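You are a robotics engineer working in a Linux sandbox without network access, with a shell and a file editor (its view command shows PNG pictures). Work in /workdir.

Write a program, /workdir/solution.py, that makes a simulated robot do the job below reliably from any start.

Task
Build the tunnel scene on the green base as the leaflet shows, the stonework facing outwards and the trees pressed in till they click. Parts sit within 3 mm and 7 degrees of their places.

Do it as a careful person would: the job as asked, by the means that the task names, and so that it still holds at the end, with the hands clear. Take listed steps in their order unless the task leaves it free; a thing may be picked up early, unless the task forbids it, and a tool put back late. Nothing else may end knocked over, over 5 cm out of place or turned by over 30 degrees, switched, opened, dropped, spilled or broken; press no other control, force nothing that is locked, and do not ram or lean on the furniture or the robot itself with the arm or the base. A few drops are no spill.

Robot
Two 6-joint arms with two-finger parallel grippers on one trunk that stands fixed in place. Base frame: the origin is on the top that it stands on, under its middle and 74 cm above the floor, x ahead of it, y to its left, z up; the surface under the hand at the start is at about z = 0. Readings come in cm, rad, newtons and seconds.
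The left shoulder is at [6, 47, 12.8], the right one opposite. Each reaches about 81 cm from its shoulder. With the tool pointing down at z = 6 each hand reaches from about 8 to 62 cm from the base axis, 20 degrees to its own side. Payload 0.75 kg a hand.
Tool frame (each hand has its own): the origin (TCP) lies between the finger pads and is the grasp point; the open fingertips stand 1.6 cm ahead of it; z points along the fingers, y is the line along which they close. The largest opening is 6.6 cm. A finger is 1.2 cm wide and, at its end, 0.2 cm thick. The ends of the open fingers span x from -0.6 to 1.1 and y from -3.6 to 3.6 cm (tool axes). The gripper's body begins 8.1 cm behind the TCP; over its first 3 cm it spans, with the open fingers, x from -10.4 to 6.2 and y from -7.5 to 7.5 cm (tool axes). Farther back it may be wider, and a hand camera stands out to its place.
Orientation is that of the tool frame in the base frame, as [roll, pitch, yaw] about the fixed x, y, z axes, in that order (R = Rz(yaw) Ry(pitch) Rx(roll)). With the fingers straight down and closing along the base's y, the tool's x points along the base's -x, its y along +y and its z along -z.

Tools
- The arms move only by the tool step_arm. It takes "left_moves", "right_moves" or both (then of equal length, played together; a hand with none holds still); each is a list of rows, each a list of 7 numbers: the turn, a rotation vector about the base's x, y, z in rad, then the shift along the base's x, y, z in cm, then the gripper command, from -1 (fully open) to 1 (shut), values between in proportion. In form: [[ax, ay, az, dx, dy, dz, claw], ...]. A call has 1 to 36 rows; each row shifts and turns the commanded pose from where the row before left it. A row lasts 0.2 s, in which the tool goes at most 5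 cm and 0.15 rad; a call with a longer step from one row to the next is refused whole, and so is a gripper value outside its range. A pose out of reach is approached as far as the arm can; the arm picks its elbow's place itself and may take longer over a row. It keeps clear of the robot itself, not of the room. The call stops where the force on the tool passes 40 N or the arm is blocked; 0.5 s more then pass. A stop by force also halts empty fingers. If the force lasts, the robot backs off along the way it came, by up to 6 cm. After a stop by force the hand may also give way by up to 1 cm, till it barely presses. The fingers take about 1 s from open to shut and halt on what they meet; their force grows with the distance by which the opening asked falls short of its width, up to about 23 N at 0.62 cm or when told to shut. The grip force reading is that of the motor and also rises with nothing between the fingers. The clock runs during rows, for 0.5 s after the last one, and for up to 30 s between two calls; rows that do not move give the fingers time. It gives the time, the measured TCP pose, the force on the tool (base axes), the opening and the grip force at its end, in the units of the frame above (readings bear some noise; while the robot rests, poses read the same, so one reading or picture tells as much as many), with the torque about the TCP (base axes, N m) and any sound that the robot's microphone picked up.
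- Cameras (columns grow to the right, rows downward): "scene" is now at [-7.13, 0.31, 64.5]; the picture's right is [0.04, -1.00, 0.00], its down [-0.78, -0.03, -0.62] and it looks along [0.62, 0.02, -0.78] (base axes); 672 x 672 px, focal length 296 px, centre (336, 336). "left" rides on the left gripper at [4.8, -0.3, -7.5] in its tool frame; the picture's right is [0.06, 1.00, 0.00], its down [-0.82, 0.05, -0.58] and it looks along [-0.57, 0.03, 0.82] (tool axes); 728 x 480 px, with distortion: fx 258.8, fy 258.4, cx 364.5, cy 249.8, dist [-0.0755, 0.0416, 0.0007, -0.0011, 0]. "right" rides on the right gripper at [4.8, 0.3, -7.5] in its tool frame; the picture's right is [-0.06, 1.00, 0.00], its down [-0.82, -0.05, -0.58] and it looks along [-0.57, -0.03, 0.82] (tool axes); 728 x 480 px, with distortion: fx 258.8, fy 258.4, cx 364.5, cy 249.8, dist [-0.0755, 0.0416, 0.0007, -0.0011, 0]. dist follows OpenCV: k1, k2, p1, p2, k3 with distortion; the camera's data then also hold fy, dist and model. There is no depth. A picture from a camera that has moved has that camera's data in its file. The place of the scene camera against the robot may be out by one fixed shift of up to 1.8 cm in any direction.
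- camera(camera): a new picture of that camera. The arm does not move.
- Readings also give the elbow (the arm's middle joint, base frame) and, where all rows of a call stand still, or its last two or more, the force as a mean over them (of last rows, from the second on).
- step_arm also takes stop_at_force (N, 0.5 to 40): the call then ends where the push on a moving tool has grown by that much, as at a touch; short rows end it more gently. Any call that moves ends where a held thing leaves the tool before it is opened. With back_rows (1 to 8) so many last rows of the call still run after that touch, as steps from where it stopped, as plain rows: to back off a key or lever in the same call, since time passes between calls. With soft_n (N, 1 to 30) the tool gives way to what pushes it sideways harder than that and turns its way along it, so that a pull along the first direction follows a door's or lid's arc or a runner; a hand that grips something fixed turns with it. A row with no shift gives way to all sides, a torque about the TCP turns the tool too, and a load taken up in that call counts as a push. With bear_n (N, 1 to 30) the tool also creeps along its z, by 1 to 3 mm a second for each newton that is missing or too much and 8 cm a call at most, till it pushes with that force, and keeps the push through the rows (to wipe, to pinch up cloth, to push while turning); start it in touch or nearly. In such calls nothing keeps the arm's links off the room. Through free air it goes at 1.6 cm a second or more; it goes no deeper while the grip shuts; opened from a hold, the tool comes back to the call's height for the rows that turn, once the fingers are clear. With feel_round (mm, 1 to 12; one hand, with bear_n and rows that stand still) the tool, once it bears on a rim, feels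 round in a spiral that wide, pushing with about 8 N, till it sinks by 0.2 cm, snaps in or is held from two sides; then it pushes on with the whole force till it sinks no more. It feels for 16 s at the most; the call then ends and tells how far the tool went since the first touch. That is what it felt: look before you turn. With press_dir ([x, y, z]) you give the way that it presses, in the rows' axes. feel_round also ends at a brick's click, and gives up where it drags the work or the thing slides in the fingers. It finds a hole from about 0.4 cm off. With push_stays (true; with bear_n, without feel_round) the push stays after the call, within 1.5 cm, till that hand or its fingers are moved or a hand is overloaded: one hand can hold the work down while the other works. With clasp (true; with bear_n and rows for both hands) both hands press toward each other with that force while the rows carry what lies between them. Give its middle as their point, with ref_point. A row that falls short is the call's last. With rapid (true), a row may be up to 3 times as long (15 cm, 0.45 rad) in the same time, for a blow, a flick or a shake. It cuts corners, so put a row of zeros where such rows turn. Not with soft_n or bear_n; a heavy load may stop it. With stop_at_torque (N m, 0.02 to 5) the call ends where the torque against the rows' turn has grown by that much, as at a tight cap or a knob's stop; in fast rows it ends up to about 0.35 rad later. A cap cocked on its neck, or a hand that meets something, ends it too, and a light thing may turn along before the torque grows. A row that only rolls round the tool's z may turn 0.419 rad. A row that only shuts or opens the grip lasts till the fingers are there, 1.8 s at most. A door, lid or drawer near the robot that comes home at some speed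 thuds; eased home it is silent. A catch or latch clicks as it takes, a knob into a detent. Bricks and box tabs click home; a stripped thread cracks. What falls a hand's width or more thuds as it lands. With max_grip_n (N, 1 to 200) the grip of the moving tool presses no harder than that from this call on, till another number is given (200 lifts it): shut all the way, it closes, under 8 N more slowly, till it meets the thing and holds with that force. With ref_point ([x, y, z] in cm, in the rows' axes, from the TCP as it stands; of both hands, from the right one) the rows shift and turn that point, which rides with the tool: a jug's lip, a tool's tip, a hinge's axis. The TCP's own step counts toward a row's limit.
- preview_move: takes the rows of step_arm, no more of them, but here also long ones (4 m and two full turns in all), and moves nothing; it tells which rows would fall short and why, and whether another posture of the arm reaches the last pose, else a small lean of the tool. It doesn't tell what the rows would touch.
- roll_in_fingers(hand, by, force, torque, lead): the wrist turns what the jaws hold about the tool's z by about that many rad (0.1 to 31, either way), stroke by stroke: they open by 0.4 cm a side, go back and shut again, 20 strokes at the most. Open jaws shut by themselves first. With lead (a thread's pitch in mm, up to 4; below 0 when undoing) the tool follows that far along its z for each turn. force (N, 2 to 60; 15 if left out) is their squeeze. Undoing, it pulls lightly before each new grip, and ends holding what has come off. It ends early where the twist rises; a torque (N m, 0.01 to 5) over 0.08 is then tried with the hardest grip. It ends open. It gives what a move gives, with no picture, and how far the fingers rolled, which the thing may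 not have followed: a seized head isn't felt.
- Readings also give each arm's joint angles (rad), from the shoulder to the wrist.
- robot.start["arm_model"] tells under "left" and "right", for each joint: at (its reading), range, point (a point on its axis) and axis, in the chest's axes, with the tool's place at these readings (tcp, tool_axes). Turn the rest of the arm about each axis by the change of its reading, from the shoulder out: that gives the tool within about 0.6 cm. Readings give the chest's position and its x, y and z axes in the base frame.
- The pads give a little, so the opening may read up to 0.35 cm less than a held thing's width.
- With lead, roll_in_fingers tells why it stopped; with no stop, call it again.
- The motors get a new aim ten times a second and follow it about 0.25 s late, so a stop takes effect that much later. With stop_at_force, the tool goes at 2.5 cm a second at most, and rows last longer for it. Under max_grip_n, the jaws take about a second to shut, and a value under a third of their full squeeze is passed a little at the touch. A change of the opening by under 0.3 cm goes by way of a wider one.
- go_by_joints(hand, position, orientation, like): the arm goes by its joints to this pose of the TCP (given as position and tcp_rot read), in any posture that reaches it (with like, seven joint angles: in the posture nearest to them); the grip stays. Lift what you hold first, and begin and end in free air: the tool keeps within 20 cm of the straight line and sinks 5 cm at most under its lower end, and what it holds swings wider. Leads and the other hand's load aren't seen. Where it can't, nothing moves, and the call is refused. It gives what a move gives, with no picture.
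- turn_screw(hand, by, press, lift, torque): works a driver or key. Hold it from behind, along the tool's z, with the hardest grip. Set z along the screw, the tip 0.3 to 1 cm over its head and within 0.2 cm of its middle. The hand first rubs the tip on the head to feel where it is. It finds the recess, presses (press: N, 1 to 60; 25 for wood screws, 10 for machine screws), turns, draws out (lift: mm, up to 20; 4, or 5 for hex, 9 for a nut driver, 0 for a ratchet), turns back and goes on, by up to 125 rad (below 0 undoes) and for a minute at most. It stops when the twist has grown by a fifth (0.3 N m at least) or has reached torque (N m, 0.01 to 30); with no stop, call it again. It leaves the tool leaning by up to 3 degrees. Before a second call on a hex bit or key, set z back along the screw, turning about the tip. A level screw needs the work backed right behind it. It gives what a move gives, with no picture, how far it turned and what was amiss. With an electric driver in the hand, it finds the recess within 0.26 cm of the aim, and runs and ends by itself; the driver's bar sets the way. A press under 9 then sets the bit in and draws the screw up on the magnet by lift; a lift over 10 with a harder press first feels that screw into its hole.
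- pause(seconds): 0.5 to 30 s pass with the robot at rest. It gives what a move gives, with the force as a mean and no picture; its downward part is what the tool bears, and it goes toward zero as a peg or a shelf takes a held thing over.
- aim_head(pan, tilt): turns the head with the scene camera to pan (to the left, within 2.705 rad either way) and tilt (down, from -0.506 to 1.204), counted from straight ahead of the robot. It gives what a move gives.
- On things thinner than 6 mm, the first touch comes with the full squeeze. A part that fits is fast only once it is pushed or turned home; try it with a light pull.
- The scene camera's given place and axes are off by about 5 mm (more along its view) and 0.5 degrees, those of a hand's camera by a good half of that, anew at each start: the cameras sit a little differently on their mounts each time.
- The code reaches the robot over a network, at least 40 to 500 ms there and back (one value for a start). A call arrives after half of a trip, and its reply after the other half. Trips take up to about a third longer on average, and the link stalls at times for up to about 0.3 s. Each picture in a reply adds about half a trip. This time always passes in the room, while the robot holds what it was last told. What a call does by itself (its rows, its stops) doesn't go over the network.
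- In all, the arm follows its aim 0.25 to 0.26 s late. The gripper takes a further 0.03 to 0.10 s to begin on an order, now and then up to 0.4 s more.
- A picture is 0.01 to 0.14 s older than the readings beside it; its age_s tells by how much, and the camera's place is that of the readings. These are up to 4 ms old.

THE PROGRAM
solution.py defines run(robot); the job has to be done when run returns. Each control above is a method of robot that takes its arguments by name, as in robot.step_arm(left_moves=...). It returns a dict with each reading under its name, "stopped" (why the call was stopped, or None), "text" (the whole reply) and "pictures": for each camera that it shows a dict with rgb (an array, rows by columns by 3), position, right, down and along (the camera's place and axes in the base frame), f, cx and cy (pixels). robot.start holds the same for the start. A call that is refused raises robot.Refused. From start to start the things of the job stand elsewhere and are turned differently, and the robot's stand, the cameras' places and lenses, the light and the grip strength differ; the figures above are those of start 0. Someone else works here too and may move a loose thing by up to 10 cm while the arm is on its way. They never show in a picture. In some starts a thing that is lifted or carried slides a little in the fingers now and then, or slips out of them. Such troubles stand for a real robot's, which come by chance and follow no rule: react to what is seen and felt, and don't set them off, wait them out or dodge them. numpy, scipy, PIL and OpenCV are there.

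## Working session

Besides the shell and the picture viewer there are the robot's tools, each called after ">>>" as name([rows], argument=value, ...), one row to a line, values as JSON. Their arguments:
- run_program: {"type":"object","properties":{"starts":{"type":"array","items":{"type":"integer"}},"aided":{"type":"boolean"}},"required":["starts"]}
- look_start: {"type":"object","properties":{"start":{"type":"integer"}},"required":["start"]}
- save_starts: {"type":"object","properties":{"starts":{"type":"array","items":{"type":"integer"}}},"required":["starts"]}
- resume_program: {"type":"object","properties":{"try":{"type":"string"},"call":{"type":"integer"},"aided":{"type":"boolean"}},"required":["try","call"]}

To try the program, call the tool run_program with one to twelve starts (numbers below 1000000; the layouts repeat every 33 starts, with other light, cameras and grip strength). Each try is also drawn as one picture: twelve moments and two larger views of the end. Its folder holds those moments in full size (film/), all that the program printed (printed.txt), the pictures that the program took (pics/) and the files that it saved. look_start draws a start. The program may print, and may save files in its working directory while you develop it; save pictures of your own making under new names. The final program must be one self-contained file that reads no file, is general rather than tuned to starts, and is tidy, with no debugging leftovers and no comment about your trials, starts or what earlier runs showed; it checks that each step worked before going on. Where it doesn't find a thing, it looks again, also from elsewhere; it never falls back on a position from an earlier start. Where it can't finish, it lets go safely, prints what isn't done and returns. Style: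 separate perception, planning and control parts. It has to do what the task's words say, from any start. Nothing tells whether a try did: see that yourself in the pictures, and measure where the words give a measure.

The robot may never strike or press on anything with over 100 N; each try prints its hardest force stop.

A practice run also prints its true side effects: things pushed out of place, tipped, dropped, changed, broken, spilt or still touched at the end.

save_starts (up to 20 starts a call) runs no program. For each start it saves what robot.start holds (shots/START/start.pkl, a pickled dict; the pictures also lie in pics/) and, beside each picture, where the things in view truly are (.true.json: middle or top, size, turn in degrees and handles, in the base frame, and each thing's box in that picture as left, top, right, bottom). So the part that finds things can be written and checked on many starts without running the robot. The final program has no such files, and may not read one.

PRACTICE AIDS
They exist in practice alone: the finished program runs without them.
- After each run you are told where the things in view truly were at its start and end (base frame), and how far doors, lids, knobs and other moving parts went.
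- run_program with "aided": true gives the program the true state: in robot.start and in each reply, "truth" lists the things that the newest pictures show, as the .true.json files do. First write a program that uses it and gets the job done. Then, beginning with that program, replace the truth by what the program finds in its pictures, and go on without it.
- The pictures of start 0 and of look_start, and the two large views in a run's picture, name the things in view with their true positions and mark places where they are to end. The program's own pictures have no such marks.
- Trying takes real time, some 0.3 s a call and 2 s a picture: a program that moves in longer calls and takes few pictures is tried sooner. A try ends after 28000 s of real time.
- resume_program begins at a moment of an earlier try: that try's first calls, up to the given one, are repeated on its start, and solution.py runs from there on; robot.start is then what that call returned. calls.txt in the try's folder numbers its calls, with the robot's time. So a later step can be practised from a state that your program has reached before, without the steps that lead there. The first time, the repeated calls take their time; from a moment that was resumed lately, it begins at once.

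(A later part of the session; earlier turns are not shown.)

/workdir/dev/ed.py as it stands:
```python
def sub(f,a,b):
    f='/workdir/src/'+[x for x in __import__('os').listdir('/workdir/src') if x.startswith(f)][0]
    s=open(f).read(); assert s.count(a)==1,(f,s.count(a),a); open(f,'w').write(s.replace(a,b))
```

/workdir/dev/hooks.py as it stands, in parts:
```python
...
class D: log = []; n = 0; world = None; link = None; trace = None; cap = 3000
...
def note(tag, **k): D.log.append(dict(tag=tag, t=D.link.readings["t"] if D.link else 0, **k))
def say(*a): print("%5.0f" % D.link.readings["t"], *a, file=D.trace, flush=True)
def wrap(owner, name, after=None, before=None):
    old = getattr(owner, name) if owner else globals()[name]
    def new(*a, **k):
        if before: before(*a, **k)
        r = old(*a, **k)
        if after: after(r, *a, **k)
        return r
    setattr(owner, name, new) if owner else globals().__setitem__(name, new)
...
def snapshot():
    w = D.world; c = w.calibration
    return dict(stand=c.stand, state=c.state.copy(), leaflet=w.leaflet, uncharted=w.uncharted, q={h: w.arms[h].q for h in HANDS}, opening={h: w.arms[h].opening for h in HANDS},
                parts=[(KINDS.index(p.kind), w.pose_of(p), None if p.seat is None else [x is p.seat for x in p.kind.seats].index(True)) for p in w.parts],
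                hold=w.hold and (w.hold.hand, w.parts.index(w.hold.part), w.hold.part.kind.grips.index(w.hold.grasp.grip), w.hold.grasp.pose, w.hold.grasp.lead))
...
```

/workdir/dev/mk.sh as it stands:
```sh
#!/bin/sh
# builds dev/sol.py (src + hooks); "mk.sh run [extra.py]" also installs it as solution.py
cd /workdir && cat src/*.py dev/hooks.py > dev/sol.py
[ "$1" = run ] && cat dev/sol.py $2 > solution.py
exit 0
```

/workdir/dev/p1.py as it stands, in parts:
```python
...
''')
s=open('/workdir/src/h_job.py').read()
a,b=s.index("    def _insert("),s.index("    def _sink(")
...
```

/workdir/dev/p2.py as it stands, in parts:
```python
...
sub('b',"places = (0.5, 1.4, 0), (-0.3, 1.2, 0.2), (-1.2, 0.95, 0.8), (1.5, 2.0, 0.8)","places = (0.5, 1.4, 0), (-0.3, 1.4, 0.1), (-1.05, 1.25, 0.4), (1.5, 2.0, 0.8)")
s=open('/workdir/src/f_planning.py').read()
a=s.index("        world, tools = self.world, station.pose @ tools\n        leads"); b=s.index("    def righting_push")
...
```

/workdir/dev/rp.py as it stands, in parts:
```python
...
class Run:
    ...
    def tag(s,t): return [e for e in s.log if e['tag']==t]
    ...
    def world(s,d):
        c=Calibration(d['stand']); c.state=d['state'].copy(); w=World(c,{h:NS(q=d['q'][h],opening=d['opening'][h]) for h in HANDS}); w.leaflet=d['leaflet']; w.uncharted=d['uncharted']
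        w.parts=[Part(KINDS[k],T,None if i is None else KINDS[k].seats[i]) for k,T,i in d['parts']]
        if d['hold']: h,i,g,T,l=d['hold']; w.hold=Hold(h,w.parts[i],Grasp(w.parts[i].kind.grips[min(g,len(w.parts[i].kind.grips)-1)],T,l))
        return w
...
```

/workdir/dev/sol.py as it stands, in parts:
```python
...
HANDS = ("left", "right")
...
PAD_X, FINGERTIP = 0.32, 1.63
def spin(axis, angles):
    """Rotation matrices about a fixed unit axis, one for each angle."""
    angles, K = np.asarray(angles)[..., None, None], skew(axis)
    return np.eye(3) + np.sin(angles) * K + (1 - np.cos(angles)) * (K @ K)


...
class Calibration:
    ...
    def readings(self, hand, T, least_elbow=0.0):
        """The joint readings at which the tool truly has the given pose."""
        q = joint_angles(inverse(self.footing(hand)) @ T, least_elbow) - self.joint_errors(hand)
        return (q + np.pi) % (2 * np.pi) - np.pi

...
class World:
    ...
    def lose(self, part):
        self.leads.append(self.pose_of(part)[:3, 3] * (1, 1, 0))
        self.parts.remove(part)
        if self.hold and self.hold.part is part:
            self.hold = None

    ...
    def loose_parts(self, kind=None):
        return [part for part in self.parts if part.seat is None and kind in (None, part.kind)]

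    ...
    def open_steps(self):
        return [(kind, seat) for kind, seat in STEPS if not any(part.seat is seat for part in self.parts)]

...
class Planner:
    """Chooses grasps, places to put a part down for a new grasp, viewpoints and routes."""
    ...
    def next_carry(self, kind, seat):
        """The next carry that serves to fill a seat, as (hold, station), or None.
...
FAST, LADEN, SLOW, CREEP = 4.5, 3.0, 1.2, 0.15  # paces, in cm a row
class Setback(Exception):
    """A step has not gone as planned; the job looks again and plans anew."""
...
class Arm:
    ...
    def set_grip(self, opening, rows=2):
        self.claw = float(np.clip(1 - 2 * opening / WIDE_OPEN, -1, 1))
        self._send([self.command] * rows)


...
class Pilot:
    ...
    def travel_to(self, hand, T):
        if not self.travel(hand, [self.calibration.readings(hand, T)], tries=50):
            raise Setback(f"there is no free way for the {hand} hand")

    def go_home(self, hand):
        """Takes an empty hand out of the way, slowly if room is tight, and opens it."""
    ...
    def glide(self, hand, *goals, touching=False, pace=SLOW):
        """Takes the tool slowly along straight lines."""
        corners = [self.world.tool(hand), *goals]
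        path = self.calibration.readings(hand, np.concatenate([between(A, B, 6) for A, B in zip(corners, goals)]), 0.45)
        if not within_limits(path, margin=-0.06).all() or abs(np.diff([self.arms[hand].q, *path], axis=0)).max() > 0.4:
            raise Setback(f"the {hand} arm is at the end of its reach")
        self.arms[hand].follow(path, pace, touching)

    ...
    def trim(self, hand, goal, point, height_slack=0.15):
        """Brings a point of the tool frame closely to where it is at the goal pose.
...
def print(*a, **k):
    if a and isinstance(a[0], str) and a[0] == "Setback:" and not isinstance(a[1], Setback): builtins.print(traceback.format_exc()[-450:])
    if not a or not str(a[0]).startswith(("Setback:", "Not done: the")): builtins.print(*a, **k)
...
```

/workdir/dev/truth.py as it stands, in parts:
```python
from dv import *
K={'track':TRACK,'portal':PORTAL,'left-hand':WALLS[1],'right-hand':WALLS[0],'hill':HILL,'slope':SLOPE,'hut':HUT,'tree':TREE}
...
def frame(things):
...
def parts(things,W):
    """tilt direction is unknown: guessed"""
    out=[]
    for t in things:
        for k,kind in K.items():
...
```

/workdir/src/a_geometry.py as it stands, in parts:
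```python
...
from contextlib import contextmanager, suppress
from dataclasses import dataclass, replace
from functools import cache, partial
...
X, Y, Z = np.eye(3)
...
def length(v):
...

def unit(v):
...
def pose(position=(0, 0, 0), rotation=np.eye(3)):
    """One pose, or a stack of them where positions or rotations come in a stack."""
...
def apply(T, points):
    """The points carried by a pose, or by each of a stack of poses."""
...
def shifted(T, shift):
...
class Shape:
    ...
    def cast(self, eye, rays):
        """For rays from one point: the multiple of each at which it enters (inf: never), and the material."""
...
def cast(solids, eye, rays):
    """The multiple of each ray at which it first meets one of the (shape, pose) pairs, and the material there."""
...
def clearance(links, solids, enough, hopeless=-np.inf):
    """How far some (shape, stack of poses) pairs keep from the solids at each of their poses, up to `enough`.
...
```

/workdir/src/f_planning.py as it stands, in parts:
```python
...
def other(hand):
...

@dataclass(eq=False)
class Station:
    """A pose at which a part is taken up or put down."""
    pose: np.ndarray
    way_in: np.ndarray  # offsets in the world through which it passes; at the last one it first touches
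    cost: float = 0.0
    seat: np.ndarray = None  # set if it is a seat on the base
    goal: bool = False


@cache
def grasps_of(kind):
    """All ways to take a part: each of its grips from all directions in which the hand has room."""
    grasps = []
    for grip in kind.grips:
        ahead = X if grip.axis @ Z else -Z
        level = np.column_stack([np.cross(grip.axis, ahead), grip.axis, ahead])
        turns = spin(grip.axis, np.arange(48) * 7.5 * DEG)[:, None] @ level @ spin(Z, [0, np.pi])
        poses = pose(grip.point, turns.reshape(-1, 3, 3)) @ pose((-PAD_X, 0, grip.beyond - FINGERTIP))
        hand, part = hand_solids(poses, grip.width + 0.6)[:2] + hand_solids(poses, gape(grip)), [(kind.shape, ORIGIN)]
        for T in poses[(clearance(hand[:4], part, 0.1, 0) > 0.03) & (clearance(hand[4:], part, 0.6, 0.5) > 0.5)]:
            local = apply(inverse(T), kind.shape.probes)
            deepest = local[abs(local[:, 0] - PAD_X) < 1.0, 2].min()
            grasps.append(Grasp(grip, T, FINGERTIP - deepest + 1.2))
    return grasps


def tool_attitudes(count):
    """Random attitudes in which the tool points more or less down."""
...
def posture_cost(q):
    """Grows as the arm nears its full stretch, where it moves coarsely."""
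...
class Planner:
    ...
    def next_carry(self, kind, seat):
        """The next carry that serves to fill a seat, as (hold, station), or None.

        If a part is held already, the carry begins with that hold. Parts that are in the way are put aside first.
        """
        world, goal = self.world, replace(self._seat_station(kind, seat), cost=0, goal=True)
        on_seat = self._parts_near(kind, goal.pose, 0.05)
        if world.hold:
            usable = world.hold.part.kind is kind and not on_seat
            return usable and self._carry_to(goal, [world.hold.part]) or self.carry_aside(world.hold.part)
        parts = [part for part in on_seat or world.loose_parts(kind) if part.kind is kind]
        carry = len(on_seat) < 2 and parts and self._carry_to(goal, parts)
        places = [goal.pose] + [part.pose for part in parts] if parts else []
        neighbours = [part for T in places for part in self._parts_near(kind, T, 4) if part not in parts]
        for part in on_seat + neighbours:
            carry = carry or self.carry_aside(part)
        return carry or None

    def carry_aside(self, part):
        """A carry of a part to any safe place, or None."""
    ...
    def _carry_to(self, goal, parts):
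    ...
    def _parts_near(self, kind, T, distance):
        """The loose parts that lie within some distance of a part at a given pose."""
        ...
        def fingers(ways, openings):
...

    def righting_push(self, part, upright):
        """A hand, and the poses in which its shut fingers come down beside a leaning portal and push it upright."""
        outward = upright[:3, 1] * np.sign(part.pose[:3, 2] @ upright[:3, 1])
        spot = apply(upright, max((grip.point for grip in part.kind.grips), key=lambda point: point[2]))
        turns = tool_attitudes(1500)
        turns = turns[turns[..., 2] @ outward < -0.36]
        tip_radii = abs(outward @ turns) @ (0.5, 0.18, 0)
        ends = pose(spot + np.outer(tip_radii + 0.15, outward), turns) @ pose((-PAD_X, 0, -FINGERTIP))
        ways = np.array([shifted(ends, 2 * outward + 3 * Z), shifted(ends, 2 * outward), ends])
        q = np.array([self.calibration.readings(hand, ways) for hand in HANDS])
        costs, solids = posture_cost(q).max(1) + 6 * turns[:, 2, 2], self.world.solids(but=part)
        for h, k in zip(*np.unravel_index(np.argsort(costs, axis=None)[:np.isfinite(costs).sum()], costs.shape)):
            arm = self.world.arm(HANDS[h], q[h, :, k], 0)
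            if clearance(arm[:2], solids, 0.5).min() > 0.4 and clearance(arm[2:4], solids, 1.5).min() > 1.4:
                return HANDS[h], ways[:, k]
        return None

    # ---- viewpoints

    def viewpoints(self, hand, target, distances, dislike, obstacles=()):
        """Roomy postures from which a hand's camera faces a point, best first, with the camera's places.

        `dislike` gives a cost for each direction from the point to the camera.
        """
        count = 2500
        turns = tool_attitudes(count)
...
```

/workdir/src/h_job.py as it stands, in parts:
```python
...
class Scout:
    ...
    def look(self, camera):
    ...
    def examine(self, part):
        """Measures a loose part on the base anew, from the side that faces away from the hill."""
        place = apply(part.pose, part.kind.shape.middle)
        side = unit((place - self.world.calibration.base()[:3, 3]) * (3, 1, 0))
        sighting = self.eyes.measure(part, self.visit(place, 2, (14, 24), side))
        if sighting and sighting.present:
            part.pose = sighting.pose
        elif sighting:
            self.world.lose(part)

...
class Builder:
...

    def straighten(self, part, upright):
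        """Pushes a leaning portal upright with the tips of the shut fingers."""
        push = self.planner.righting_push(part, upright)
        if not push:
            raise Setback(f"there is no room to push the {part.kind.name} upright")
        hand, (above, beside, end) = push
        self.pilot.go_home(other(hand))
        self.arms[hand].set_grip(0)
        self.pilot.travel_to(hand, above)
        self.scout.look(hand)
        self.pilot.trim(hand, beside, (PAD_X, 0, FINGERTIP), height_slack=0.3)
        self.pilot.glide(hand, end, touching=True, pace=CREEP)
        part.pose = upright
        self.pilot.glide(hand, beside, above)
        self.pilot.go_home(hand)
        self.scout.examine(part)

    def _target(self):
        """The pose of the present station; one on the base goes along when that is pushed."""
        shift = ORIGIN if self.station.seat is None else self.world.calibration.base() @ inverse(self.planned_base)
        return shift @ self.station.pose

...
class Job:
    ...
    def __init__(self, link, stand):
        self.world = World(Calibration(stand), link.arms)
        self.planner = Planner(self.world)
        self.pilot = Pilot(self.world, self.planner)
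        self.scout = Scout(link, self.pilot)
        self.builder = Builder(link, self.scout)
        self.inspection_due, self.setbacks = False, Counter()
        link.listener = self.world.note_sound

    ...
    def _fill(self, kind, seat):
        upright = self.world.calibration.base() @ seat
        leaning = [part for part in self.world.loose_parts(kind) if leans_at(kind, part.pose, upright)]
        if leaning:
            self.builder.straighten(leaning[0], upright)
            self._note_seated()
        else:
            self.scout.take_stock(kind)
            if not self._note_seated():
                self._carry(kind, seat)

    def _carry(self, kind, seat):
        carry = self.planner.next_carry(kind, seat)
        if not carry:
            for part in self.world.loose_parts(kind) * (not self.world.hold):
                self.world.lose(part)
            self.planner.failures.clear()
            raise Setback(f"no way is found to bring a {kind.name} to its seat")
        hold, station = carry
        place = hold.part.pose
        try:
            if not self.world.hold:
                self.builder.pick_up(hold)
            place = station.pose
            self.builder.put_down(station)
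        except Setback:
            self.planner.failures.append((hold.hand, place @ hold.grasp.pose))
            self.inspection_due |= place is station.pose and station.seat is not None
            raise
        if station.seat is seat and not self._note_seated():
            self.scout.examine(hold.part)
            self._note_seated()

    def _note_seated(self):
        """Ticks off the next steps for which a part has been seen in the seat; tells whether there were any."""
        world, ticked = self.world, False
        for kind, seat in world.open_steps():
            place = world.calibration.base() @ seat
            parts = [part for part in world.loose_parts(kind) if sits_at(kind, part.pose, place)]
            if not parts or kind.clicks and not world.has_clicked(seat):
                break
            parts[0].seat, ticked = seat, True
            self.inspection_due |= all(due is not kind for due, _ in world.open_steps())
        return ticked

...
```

```bash
cd /workdir/dev && cat ../src/*.py > ../snap/v027.py && cat > e1.py <<'E'
from ed import sub
sub('a','''from dataclasses import''','''from copy import copy
from dataclasses import''')
sub('f','''@cache
def grasps_of''','''@dataclass(eq=False)
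class Stroke:
    """A way to move a part with the tips of the shut fingers."""
    hand: str
    part: Part
    poses: np.ndarray  # of the tool; the first two and the last two are clear of the part
    outcome: np.ndarray  # the pose that the part should have afterwards


@cache
def grasps_of''')
sub('f','''        places = [goal.pose] + [part.pose for part in parts] if parts else []
        neighbours = [part for T in places for part in self._parts_near(kind, T, 4) if part not in parts]
        for part in on_seat + neighbours:
            carry = carry or self.carry_aside(part)
        return carry or None
''','''        for part in on_seat:
            carry = carry or self.carry_aside(part)
        return carry or parts and self._clearing(goal, parts) or None

    def _clearing(self, goal, parts):
        """A carry that puts aside a neighbour which keeps the parts from a goal, or None."""
        roomier = copy(self)
        roomier.world = copy(self.world)
        for T in [goal.pose] + [part.pose for part in parts]:
            for neighbour in roomier._parts_near(parts[0].kind, T, 4):
                if neighbour not in parts and (carry := self.carry_aside(neighbour)):
                    roomier.world.parts = [part for part in roomier.world.parts if part is not neighbour]
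                    if roomier._carry_to(goal, parts):
                        return carry
        return None
''')
s=open('/workdir/src/f_planning.py').read()
a=s.index('    def righting_push'); b=s.index('    # ---- viewpoints')
s=s[:a]+'''    # ---- strokes

    def righting_stroke(self, part, upright):
        """A stroke that comes down beside a leaning portal and pushes it upright, or None."""
        outward = upright[:3, 1] * np.sign(part.pose[:3, 2] @ upright[:3, 1])
        spot = apply(upright, max((grip.point for grip in part.kind.grips), key=lambda point: point[2]))
        turns = tool_attitudes(1500)
        turns = turns[turns[..., 2] @ outward < -0.36]
        tip_radii = abs(outward @ turns) @ (0.5, 0.18, 0)
        above, beside = 2 * outward + 3 * Z, 2 * outward
        return self._stroke(part, upright, pose(spot + np.outer(tip_radii + 0.15, outward), turns),
                            [above, beside, 0 * Z, beside, above])

    def freeing_stroke(self, part):
        """A stroke that bears on a lying part and draws it away from what it lies against, or None."""
        shape, solids = part.kind.shape, self.world.solids(but=part)
        shifts = 2.5 * spin(Z, np.arange(16) * np.pi / 8) @ X
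        away = clearance([(shape, shifted(part.pose, shifts + 0.5 * Z))], solids, 0) @ shifts
        pull = 3 * unit(away)
        drawn = shifted(part.pose, np.outer([0.3, 0.6, 1], pull) + 0.3 * Z)
        if length(away) < 0.5 or clearance([(shape, drawn)], solids, 0).min() < 0:
            return None
        eye = apply(part.pose, part.kind.grips[0].point) + 20 * Z
        spot = eye - cast([(shape, part.pose)], eye, -Z[None])[0] * Z
        turns = tool_attitudes(1500)
        return self._stroke(part, shifted(part.pose, pull), pose(spot, turns[turns[:, 2, 2] < -0.8]),
                            [4 * Z, 0.7 * Z, 0 * Z, pull, pull + Z, pull + 4 * Z], depth=0.5)

    def _stroke(self, part, outcome, tips, offsets, depth=0.0):
        """The best stroke that leads the fingertips through offsets from one of the poses `tips`, or None.

        While they touch the part, they aim lower by `depth`.
        """
        ways = shifted(tips @ pose((-PAD_X, 0, -FINGERTIP)), np.array(offsets)[:, None])
        q = np.array([self.calibration.readings(hand, ways) for hand in HANDS])
        costs, solids = posture_cost(q).max(1) + 6 * tips[:, 2, 2], self.world.solids(but=part)
        ways[2:-2, :, 2, 3] -= depth
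        for h, k in zip(*np.unravel_index(np.argsort(costs, axis=None)[:np.isfinite(costs).sum()], costs.shape)):
            arm = self.world.arm(HANDS[h], q[h, :, k], 0)
            if clearance(arm[:2], solids, 0.5).min() > 0.35 and clearance(arm[2:4], solids, 1.5).min() > 1.4:
                return Stroke(HANDS[h], part, ways[:, k], outcome)
        return None

'''+s[b:]
open('/workdir/src/f_planning.py','w').write(s)
s=open('/workdir/src/h_job.py').read()
a=s.index('    def straighten'); b=s.index('    def _target')
s=s[:a]+'''    def nudge(self, stroke):
        """Moves a part with the tips of the shut fingers, and measures where it has got to."""
        hand, (above, ready, *touches, clear, away) = stroke.hand, stroke.poses
        self.pilot.go_home(other(hand))
        self.arms[hand].set_grip(0)
        self.pilot.travel_to(hand, above)
        self.scout.look(hand)
        self.pilot.trim(hand, ready, (PAD_X, 0, FINGERTIP), height_slack=0.3)
        self.pilot.glide(hand, *touches, touching=True, pace=CREEP)
        stroke.part.pose = stroke.outcome
        self.pilot.glide(hand, clear, away)
        self.pilot.go_home(hand)
        self.scout.examine(stroke.part)

'''+s[b:]
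open('/workdir/src/h_job.py','w').write(s)
sub('h','''"""Measures a loose part on the base anew, from''','''"""Measures a loose part anew, from''')
sub('h','''            self.builder.straighten(leaning[0], upright)
''','''            stroke = self.planner.righting_stroke(leaning[0], upright)
            if not stroke:
                raise Setback(f"there is no room to push the {kind.name} upright")
            self.builder.nudge(stroke)
''')
sub('h','''            for part in self.world.loose_parts(kind) * (not self.world.hold):
                self.world.lose(part)
            self.planner.failures.clear()
''','''            self.planner.failures.clear()
            if not self.world.hold:
                self._start_afresh(kind)
''')
sub('h','''    def _note_seated(self):''','''    def _start_afresh(self, kind):
        """Forgets the parts that can't be taken, so that they are found anew; the next time, draws one into the open."""
        self.impasses[kind] += 1
        for part in self.world.loose_parts(kind) * (self.impasses[kind] % 2 == 0):
            if stroke := self.planner.freeing_stroke(part):
                self.builder.nudge(stroke)
                return
        for part in self.world.loose_parts(kind):
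            self.world.lose(part)

    def _note_seated(self):''')
sub('h','''self.inspection_due, self.setbacks = False, Counter()''','''self.inspection_due, self.setbacks, self.impasses = False, Counter(), Counter()''')
E
./py e1.py && sed -n 72p hooks.py | cut -c1-400 && ./py - <<'E'
L=open('hooks.py').read().split('\n')
L[71]='    wrap(Builder, "nudge", None, lambda s, k: (say("STRAIGHTEN", k.part.kind.name, k.part.pose[:3, 3], k.outcome[:3, 3], k.part.pose[:3, 2], k.hand, "call", D.link.robot.calls), note("straighten", world=snapshot())))'
open('hooks.py','w').write('\n'.join(L))
E
./mk.sh; grep -n "def unit" -A3 ../src/a_geometry.py; awk 'length>120{print FILENAME": "FNR}' ../src/*.py; for s in 277 279 266; do grep -E " plan | SETBACK" ../runs/027_start$s/trace.txt | sed 's/array//g; s/  */ /g' | cut -c1-160 | head -$([ $s = 266 ] && echo 30 || echo 14) | tail -10; echo; done
```

```text
    wrap(Builder, "straighten", None, lambda s, part, T: (say("STRAIGHTEN", part.kind.name, T[:3, 3], part.pose[:3, 2], "call", D.link.robot.calls), note("straighten", world=snapshot())))
38:def unit(v):
39-    return v / np.maximum(length(v), 1e-12)[..., None]
40-
41-
../src/h_job.py: 402
 266 plan track [-7.45 0. ] ('left', 4, 'from', ([-20.5 , -6.1 , -1.02]), 'to', ([ -6.2 , -25.25, -3. ]), 'tilt 45', 'call', 109)
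 297 SETBACK INJECTED: the held thing left the tool 
 313 plan track [-7.45 0. ] ('left', 0, 'from', ([-20.5 , -1.14, -1.06]), 'to', ([-20.5, -6.1, -1. ]), 'tilt 0', 'call', 129)
 375 plan track [-7.45 0. ] ('left', 0, 'from', ([-20.41, -6.09, -1.06]), 'to', ([-20.5, -1.1, -1. ]), 'tilt 0', 'call', 162)
 449 plan track [-7.45 0. ] ('left', 0, 'from', ([-20.45, -1.14, -1.02]), 'to', ([-20.5, -6.1, -1. ]), 'tilt 0', 'call', 202)
 514 plan track [-7.45 0. ] ('left', 0, 'from', ([-20.53, -6.12, -1.04]), 'to', ([-20.5, -1.1, -1. ]), 'tilt 0', 'call', 235)
 576 plan track [-7.45 0. ] ('left', 0, 'from', ([-20.5 , -1.13, -1.03]), 'to', ([-20.5, -6.1, -1. ]), 'tilt 0', 'call', 268)
 642 plan track [-7.45 0. ] ('left', 0, 'from', ([-20.54, -6.13, -1.03]), 'to', ([-20.5, -1.1, -1. ]), 'tilt 0', 'call', 304)
 707 plan track [-7.45 0. ] ('left', 0, 'from', ([-20.45, -1.02, -1.04]), 'to', ([-20.5, -6.1, -1. ]), 'tilt 0', 'call', 339)
 778 plan track [-7.45 0. ] ('left', 0, 'from', ([-20.48, -6.08, -1.04]), 'to', ([-20.5, -1.1, -1. ]), 'tilt 0', 'call', 378)

 286 plan track [-7.45 0. ] ('right', 0, 'from', ([ 24.02, -15.84, -1.54]), 'to', ([-7.45, -0.01, -0.29]), 'tilt 15', 'call', 122)
 310 SETBACK INJECTED: the held thing left the tool 
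 337 plan track [-7.45 0. ] ('right', 0, 'from', ([ 19.19, -12.1 , -0.81]), 'to', ([-7.44, 0.01, -0.29]), 'tilt 15', 'call', 146)
 396 SETBACK the right hand is held up 
 398 plan track [-7.45 0. ] ('right', 0, 'from', ([ 19.17, -12.09, -0.81]), 'to', ([-7.44, -0. , -0.29]), 'tilt 16', 'call', 182)
 456 plan track [7.45 0. ] ('right', 0, 'from', ([20.93, -4.92, -1.43]), 'to', ([ 7.5, -24.5, -2.5]), 'tilt 0', 'call', 217)
 477 SETBACK INJECTED: the held thing left the tool 
 490 plan track [7.45 0. ] ('right', 0, 'from', ([21.27, -5.04, -1.37]), 'to', ([ 7.5, -24.5, -2.5]), 'tilt 0', 'call', 237)
 515 SETBACK INJECTED: the held thing left the tool 
 530 plan track [7.45 0. ] ('left', 1, 'from', ([-10.6 , -16.1 , -0.92]), 'to', ([ -4.65, -20.66, -1.97]), 'tilt 17', 'call', 257)

 958 plan portal [-3.4 0. ] None
 958 SETBACK no way is found to bring a portal to its seat 
 1105 plan portal [-3.4 0. ] None
 1105 SETBACK no way is found to bring a portal to its seat 
 1259 plan portal [-3.4 0. ] None
 1259 SETBACK no way is found to bring a portal to its seat 
 1400 plan portal [-3.4 0. ] None
 1400 SETBACK no way is found to bring a portal to its seat 
 1549 plan portal [-3.4 0. ] None
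 1549 SETBACK no way is found to bring a portal to its seat 
```

```bash
cd /workdir/dev && ./py - <<'E'
from ed import sub
sub('h','''"""Forgets the parts that can't be taken, so that they are found anew; the next time, draws one into the open."""''','''"""Forgets parts that can't be taken, so that they are found anew; the next time, draws one into the open."""''')
E
./mk.sh; cat > t94.py <<'E'
from rp import *
import time
for a in sys.argv[1:]:
    name,t=a.split(':'); R=Run(name); e=min(R.tag('plan'),key=lambda e:abs(e['t']-float(t))); w=R.world(e['world']); P=Planner(w); kind,seat=w.open_steps()[0]; t0=time.time()
    c=P.next_carry(kind,seat)
    print(a,c and (c[0].part.kind.name,c[0].part.pose[:3,3].round(1),c[1].pose[:3,3].round(1)),'%.0fs'%(time.time()-t0))
    for p in w.loose_parts():
        t0=time.time(); s=P.freeing_stroke(p)
        if s or p.kind is kind: print('   ',p.kind.name,p.pose[:3,3].round(1),s and (s.hand,(s.outcome-p.pose)[:3,3].round(1),apply(s.poses[2],(PAD_X,0,FINGERTIP)).round(1),s.poses[2,2,2].round(2)),'%.0fs'%(time.time()-t0))
E
./py t94.py 027_277:266 027_279:456 027_264:554 027_266:958; grep -E "found portal" ../runs/027_start266/trace.txt | cut -c1-120
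```

```text
027_277:266 ('hill', array([24. , -7.1, -1.4]), array([ 16.5, -25.5,  -2.5])) 7s
    track [ 24.3 -16.1  -2. ] None 0s
    slope [30.1 14.4 -2.3] ('right', array([0.1, 3. , 0. ]), array([30.4, 14.5,  3.5]), np.float64(-1.0)) 0s
    tree [-34.9  -5.8  -2.5] ('left', array([-3.,  0.,  0.]), array([-34.9,  -5.8,   3.2]), np.float64(-1.0)) 0s
    track [ -0.5 -14.2  -1.5] ('left', array([ 0., -3.,  0.]), array([ -0.5, -14.2,  -1.4]), np.float64(-1.0)) 0s
027_279:456 None 7s
    hill [31.7 17.3 -0.4] ('right', array([3., 0., 0.]), array([27.4, 23.5,  2. ]), np.float64(-0.92)) 0s
    tree [-10.6 -16.1  -0.9] ('left', array([-0.2, -3. ,  0. ]), array([-13.1, -13.3,  -0.1]), np.float64(-1.0)) 0s
    track [ -1.9 -11.1  -0.4] None 0s
027_264:554 None 3s
    hill [19.6  1.8 -1.4] ('right', array([2.4, 1.8, 0. ]), array([19.6,  1.8,  6.8]), np.float64(-1.0)) 0s
    slope [20.5 -7.6 -1.4] ('right', array([-0.1, -3. ,  0. ]), array([20.5, -7.7,  4.3]), np.float64(-1.0)) 0s
    hut [ 19.  -21.6  -3.3] ('right', array([ 0., -3.,  0.]), array([ 19. , -21.5,  -1.1]), np.float64(-1.0)) 0s
    track [ 7.5  0.2 -0.6] None 0s
027_266:958 None 0s
  145    found portal [-24.5    8.94  -1.03] [0.43 0.16 0.04] agr 0.73 sup 0.74 spill 0.07 pat 0.39 ext 312
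  168    found portal [-24.52   3.94  -1.03] [0.28 0.13 0.16] agr 0.74 sup 0.69 spill 0.01 pat 1.53 ext 297
```

```bash
cd /workdir && wc -l src/*.py && ls runs | tail -15 && cat dev/mk.sh && diff <(cat src/*.py) snap/v027.py | head -300
```

```text
   259 src/a_geometry.py
   193 src/b_kit.py
   100 src/c_body.py
   305 src/d_perception.py
   490 src/e_parts.py
   427 src/f_planning.py
   244 src/g_control.py
   437 src/h_job.py
  2455 total
026_start254
026_start257
026_start261
027_start264
027_start266
027_start270
027_start271
027_start277
027_start279
027_start281
027_start283
027_start286
027_start290
027_start293
027_start296
#!/bin/sh
# builds dev/sol.py (src + hooks); "mk.sh run [extra.py]" also installs it as solution.py
cd /workdir && cat src/*.py dev/hooks.py > dev/sol.py
[ "$1" = run ] && cat dev/sol.py $2 > solution.py
exit 0
10d9
< from copy import copy
1386,1394d1384
< @dataclass(eq=False)
< class Stroke:
<     """A way to move a part with the tips of the shut fingers."""
<     hand: str
<     part: Part
<     poses: np.ndarray  # of the tool; the first two and the last two are clear of the part
<     outcome: np.ndarray  # the pose that the part should have afterwards
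< 
< 
1467c1457,1459
<         for part in on_seat:
---
>         places = [goal.pose] + [part.pose for part in parts] if parts else []
>         neighbours = [part for T in places for part in self._parts_near(kind, T, 4) if part not in parts]
>         for part in on_seat + neighbours:
1469,1481c1461
<         return carry or parts and self._clearing(goal, parts) or None
< 
<     def _clearing(self, goal, parts):
<         """A carry that puts aside a neighbour which keeps the parts from a goal, or None."""
<         roomier = copy(self)
<         roomier.world = copy(self.world)
<         for T in [goal.pose] + [part.pose for part in parts]:
<             for neighbour in roomier._parts_near(parts[0].kind, T, 4):
<                 if neighbour not in parts and (carry := self.carry_aside(neighbour)):
<                     roomier.world.parts = [part for part in roomier.world.parts if part is not neighbour]
<                     if roomier._carry_to(goal, parts):
<                         return carry
<         return None
---
>         return carry or None
1635,1638c1615,1616
<     # ---- strokes
< 
<     def righting_stroke(self, part, upright):
<         """A stroke that comes down beside a leaning portal and pushes it upright, or None."""
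---
>     def righting_push(self, part, upright):
>         """A hand, and the poses in which its shut fingers come down beside a leaning portal and push it upright."""
1644,1668c1622,1623
<         above, beside = 2 * outward + 3 * Z, 2 * outward
<         return self._stroke(part, upright, pose(spot + np.outer(tip_radii + 0.15, outward), turns),
<                             [above, beside, 0 * Z, beside, above])
< 
<     def freeing_stroke(self, part):
<         """A stroke that bears on a lying part and draws it away from what it lies against, or None."""
<         shape, solids = part.kind.shape, self.world.solids(but=part)
<         shifts = 2.5 * spin(Z, np.arange(16) * np.pi / 8) @ X
<         away = clearance([(shape, shifted(part.pose, shifts + 0.5 * Z))], solids, 0) @ shifts
<         pull = 3 * unit(away)
<         drawn = shifted(part.pose, np.outer([0.3, 0.6, 1], pull) + 0.3 * Z)
<         if length(away) < 0.5 or clearance([(shape, drawn)], solids, 0).min() < 0:
<             return None
<         eye = apply(part.pose, part.kind.grips[0].point) + 20 * Z
<         spot = eye - cast([(shape, part.pose)], eye, -Z[None])[0] * Z
<         turns = tool_attitudes(1500)
<         return self._stroke(part, shifted(part.pose, pull), pose(spot, turns[turns[:, 2, 2] < -0.8]),
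<                             [4 * Z, 0.7 * Z, 0 * Z, pull, pull + Z, pull + 4 * Z], depth=0.5)
< 
<     def _stroke(self, part, outcome, tips, offsets, depth=0.0):
<         """The best stroke that leads the fingertips through offsets from one of the poses `tips`, or None.
< 
<         While they touch the part, they aim lower by `depth`.
<         """
<         ways = shifted(tips @ pose((-PAD_X, 0, -FINGERTIP)), np.array(offsets)[:, None])
---
>         ends = pose(spot + np.outer(tip_radii + 0.15, outward), turns) @ pose((-PAD_X, 0, -FINGERTIP))
>         ways = np.array([shifted(ends, 2 * outward + 3 * Z), shifted(ends, 2 * outward), ends])
1670,1671c1625
<         costs, solids = posture_cost(q).max(1) + 6 * tips[:, 2, 2], self.world.solids(but=part)
<         ways[2:-2, :, 2, 3] -= depth
---
>         costs, solids = posture_cost(q).max(1) + 6 * turns[:, 2, 2], self.world.solids(but=part)
1674,1675c1628,1629
<             if clearance(arm[:2], solids, 0.5).min() > 0.35 and clearance(arm[2:4], solids, 1.5).min() > 1.4:
<                 return Stroke(HANDS[h], part, ways[:, k], outcome)
---
>             if clearance(arm[:2], solids, 0.5).min() > 0.4 and clearance(arm[2:4], solids, 1.5).min() > 1.4:
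>                 return HANDS[h], ways[:, k]
2110c2064
<         """Measures a loose part anew, from the side that faces away from the hill."""
---
>         """Measures a loose part on the base anew, from the side that faces away from the hill."""
2223,2225c2177,2182
<     def nudge(self, stroke):
<         """Moves a part with the tips of the shut fingers, and measures where it has got to."""
<         hand, (above, ready, *touches, clear, away) = stroke.hand, stroke.poses
---
>     def straighten(self, part, upright):
>         """Pushes a leaning portal upright with the tips of the shut fingers."""
>         push = self.planner.righting_push(part, upright)
>         if not push:
>             raise Setback(f"there is no room to push the {part.kind.name} upright")
>         hand, (above, beside, end) = push
2230,2233c2187,2190
<         self.pilot.trim(hand, ready, (PAD_X, 0, FINGERTIP), height_slack=0.3)
<         self.pilot.glide(hand, *touches, touching=True, pace=CREEP)
<         stroke.part.pose = stroke.outcome
<         self.pilot.glide(hand, clear, away)
---
>         self.pilot.trim(hand, beside, (PAD_X, 0, FINGERTIP), height_slack=0.3)
>         self.pilot.glide(hand, end, touching=True, pace=CREEP)
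>         part.pose = upright
>         self.pilot.glide(hand, beside, above)
2235c2192
<         self.scout.examine(stroke.part)
---
>         self.scout.examine(part)
2345c2302
<         self.inspection_due, self.setbacks, self.impasses = False, Counter(), Counter()
---
>         self.inspection_due, self.setbacks = False, Counter()
2387,2390c2344
<             stroke = self.planner.righting_stroke(leaning[0], upright)
<             if not stroke:
<                 raise Setback(f"there is no room to push the {kind.name} upright")
<             self.builder.nudge(stroke)
---
>             self.builder.straighten(leaning[0], upright)
2399a2354,2355
>             for part in self.world.loose_parts(kind) * (not self.world.hold):
>                 self.world.lose(part)
2401,2402d2356
<             if not self.world.hold:
<                 self._start_afresh(kind)
2418,2427d2371
< 
<     def _start_afresh(self, kind):
<         """Forgets parts that can't be taken, so that they are found anew; the next time, draws one into the open."""
<         self.impasses[kind] += 1
<         for part in self.world.loose_parts(kind) * (self.impasses[kind] % 2 == 0):
<             if stroke := self.planner.freeing_stroke(part):
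<                 self.builder.nudge(stroke)
<                 return
<         for part in self.world.loose_parts(kind):
<             self.world.lose(part)
```

```bash
cd /workdir && cat dev/t94.py && cat dev/hooks.py
```

```text
from rp import *
import time
for a in sys.argv[1:]:
    name,t=a.split(':'); R=Run(name); e=min(R.tag('plan'),key=lambda e:abs(e['t']-float(t))); w=R.world(e['world']); P=Planner(w); kind,seat=w.open_steps()[0]; t0=time.time()
    c=P.next_carry(kind,seat)
    print(a,c and (c[0].part.kind.name,c[0].part.pose[:3,3].round(1),c[1].pose[:3,3].round(1)),'%.0fs'%(time.time()-t0))
    for p in w.loose_parts():
        t0=time.time(); s=P.freeing_stroke(p)
        if s or p.kind is kind: print('   ',p.kind.name,p.pose[:3,3].round(1),s and (s.hand,(s.outcome-p.pose)[:3,3].round(1),apply(s.poses[2],(PAD_X,0,FINGERTIP)).round(1),s.poses[2,2,2].round(2)),'%.0fs'%(time.time()-t0))


# ---------------------------------------------------------------- development hooks (never in the final file)
import pickle, time, traceback, resource
np.set_printoptions(precision=2, suppress=True, linewidth=200)
KINDS = [TRACK, PORTAL, *WALLS, HILL, SLOPE, HUT, TREE]
SHAPES = [k.shape for k in KINDS] + [BASE, BOARD, TABLE, LEAFLET, FINGERS[1], FINGERS[-1], PALM, UPPER_ARM_SHAPE, FOREARM_SHAPE, FOOT, MAST, CABLES, *ROOM_WALLS]
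class D: log = []; n = 0; world = None; link = None; trace = None; cap = 3000
def pack(solids): return [(SHAPES.index(s), T) for s, T in solids]
def note(tag, **k): D.log.append(dict(tag=tag, t=D.link.readings["t"] if D.link else 0, **k))
def say(*a): print("%5.0f" % D.link.readings["t"], *a, file=D.trace, flush=True)
def wrap(owner, name, after=None, before=None):
    old = getattr(owner, name) if owner else globals()[name]
    def new(*a, **k):
        if before: before(*a, **k)
        r = old(*a, **k)
        if after: after(r, *a, **k)
        return r
    setattr(owner, name, new) if owner else globals().__setitem__(name, new)
def sd(s): return s and {k: getattr(s, k) for k in ("pose", "agreement", "support", "spill", "pattern", "extent", "area", "present")}
def st(s): return "none" if not s else "agr %.2f sup %.2f spill %.2f pat %.2f ext %d" % (s.agreement, s.support, s.spill, s.pattern, s.extent)
def snapshot():
    w = D.world; c = w.calibration
    return dict(stand=c.stand, state=c.state.copy(), leaflet=w.leaflet, uncharted=w.uncharted, q={h: w.arms[h].q for h in HANDS}, opening={h: w.arms[h].opening for h in HANDS},
                parts=[(KINDS.index(p.kind), w.pose_of(p), None if p.seat is None else [x is p.seat for x in p.kind.seats].index(True)) for p in w.parts],
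                hold=w.hold and (w.hold.hand, w.parts.index(w.hold.part), w.hold.part.kind.grips.index(w.hold.grasp.grip), w.hold.grasp.pose, w.hold.grasp.lead))
class Spy:
    def __init__(self, robot): self.robot, self.start, self.Refused, self.calls = robot, robot.start, robot.Refused, 0
    def __getattr__(self, name):
        def call(**k):
            r = getattr(self.robot, name)(**k); self.calls += 1
            d = {a: b for a, b in r.items() if a not in ("pictures", "text") and (a != "truth" or name == "camera")}; D.text = r["text"]
            if name == "camera": D.n += 1; d["pic"] = {a: b for a, b in r["pictures"][k["camera"]].items() if a != "rgb"}
            note("call", name=name, args=k, reply=d, n=D.n, call=self.calls)
            if r.get("stopped") or r.get("heard"): say("   !!", r.get("heard"), r.get("stopped"))
            return r
        return call
def install():
    wrap(Link, "__init__", lambda r, s, robot: setattr(D, "link", s))
    wrap(World, "__init__", lambda r, s, *a: setattr(D, "world", s))
    wrap(Link, "picture", lambda p, *a: setattr(p, "n", D.n))
    def obs(f, s, p, shape, *a, **k): p.__dict__.setdefault("fits", []).append(({BASE: "base", BOARD: "board", JAWS: "jaws"}[shape], round(float(f.agreement), 2), int(f.extent)))
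    wrap(Calibration, "observe", obs)
    def placed(p, *a): note("placed", n=p.n, name=p.name, pose=p.pose, white=p.white, robot=pack(p.robot_solids), fits=p.fits, world=snapshot()); say("      pic", p.n, p.name, p.eye, p.fits)
    wrap(Eyes, "place", placed)
    def measured(s, eyes, part, pictures):
        e = D.world.pose_of(part); note("measure", part=D.world.parts.index(part), pics=[p.n for p in pictures], world=snapshot(), result=sd(s))
        say("   measure", part.kind.name, [p.n for p in pictures], st(s), s and gap(s.pose, e) * np.repeat([1, 57.3], 3))
    wrap(Eyes, "measure", measured)
    wrap(Eyes, "discover", None, lambda eyes, pictures, centre: (note("discover", pics=[p.n for p in pictures], centre=centre, world=snapshot()), say("discover", centre, [p.n for p in pictures])))
    wrap(None, "find_part", lambda s, kind, *a: s and say("   found", kind.name, s.pose[:3, 3], rotvec(s.pose[:3, :3]) * 57.3, st(s)))
    wrap(Eyes, "has_vanished", lambda r, eyes, part, p: r and say("VANISHED", part.kind.name, part.pose[:3, 3]))
    def carried(c, pl, kind, seat):
        note("plan", world=snapshot(), kind=KINDS.index(kind))
        say("plan", kind.name, seat[:2, 3], c and (c[0].hand, c[0].part.kind.grips.index(c[0].grasp.grip), "from", c[0].part.pose[:3, 3], "to", c[1].pose[:3, 3], "tilt %.0f" % (np.arccos(-(c[1].pose @ c[0].grasp.pose)[2, 2].clip(-1, 1)) * 57.3), "call", D.link.robot.calls))
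    wrap(Planner, "next_carry", carried)
    def trimmed(r, s, hand, goal, point, **k):
        miss = gap(goal @ pose(point), D.world.tool(hand) @ pose(point)); note("trim", miss=miss, moves=D.link.robot.calls - D.c0); say("      trim", D.link.robot.calls - D.c0, miss * np.repeat([1, 57.3], 3))
    wrap(Pilot, "trim", trimmed, lambda *a, **k: setattr(D, "c0", D.link.robot.calls))
    wrap(Pilot, "lower", lambda r, s, hand, a, b, **k: say("      lower", D.link.robot.calls - D.c0, gap(D.world.tool(hand), b)[:3], D.link.readings[hand + "_contact_force"]), lambda *a, **k: setattr(D, "c0", D.link.robot.calls))
    wrap(Arm, "follow", lambda r, s, path, pace, touching=False: note("follow", hand=s.hand, start=D.q0, goal=path[-1], end=s.q, touching=touching), lambda s, *a, **k: setattr(D, "q0", s.q))
    wrap(Arm, "set_grip", lambda r, s, o, **k: say("      grip", s.hand, round(o, 2), s.opening))
    wrap(Setback, "__init__", lambda r, s, *a: (say("SETBACK", *a, D.text[:300].replace("\n", " ") * ("hasn't got to" in a[0])), note("setback", text=a[0])))
    wrap(Pilot, "press", lambda r, s, hand, goal, point, force, radius=0: say("      " + ("wiggle" if radius else "press"), force, gap(D.world.tool(hand) @ pose(point), goal @ pose(point))[:3]))
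    def cap(job):
        if D.link.readings["t"] > D.cap: job.ACTIONS_PER_STEP = 0
    wrap(Job, "_advance", None, cap)
    wrap(World, "lose", None, lambda s, part: say("LOSE", part.kind.name))
    wrap(Scout, "inspect", None, lambda s: say("inspect"))
    wrap(Scout, "examine", None, lambda s, part: say("EXAMINE", part.kind.name))
    wrap(Builder, "abandon", None, lambda s: say("ABANDON"))
    wrap(Builder, "nudge", None, lambda s, k: (say("STRAIGHTEN", k.part.kind.name, k.part.pose[:3, 3], k.outcome[:3, 3], k.part.pose[:3, 2], k.hand, "call", D.link.robot.calls), note("straighten", world=snapshot())))
import builtins
def print(*a, **k):
    if a and isinstance(a[0], str) and a[0] == "Setback:" and not isinstance(a[1], Setback): builtins.print(traceback.format_exc()[-450:])
    if not a or not str(a[0]).startswith(("Setback:", "Not done: the")): builtins.print(*a, **k)
def verdict(robot):
    things = {}
    for cam in ("scene", "left", "right"):
        for t in robot.camera(camera=cam).get("truth", []): things[t["name"], tuple(t["centre"])] = t
    if not things: return
    b = [t for t in things.values() if "base" in t["name"]][0]; W = inverse(flat_pose(*b["centre"][:2], b["centre"][2] + 1.1, b["yaw"] * DEG)); bad = []
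    for kind, seat in STEPS:
        cz = dict(zip(KINDS, (0.5, 3.0, 1.5, 1.5, 4.0, 2.75, 1.35, 2.7)))[kind]; per = 360 / kind.symmetry
        c = [(length(apply(W, t["centre"]) - apply(seat, cz * Z)), t["tilt"], abs((t["yaw"] - b["yaw"] - np.arctan2(seat[1, 0], seat[0, 0]) / DEG + per / 2) % per - per / 2) * (kind is not TREE)) for t in things.values() if kind.name in t["name"]]
        d, tilt, yaw = min(c, default=(99, 0, 0))
        if d > 0.3 or tilt > 5 or yaw > 5: bad.append("%s %.2f t%d y%d" % (kind.name, d, tilt, yaw))
    print("VERDICT", bad[:3] or "OK", len(D.world.open_steps())); say("VERDICT", bad or "OK")
main = run
def run(robot):
    D.trace = open("trace.txt", "w"); install(); note("start", reply={a: b for a, b in robot.start.items() if a != "pictures"})
    try: spy = Spy(robot); main(spy); verdict(spy)
    except Exception: print(traceback.format_exc()[-450:])
    finally:
        pickle.dump(D.log, open("log.pkl", "wb"))
        print(len([e for e in D.log if e["tag"] == "setback"]), "setbacks t %.0f cpu %.0f mem %d pics %d" % (D.link.readings["t"], time.process_time(), resource.getrusage(0).ru_maxrss / 1024, D.n))
```

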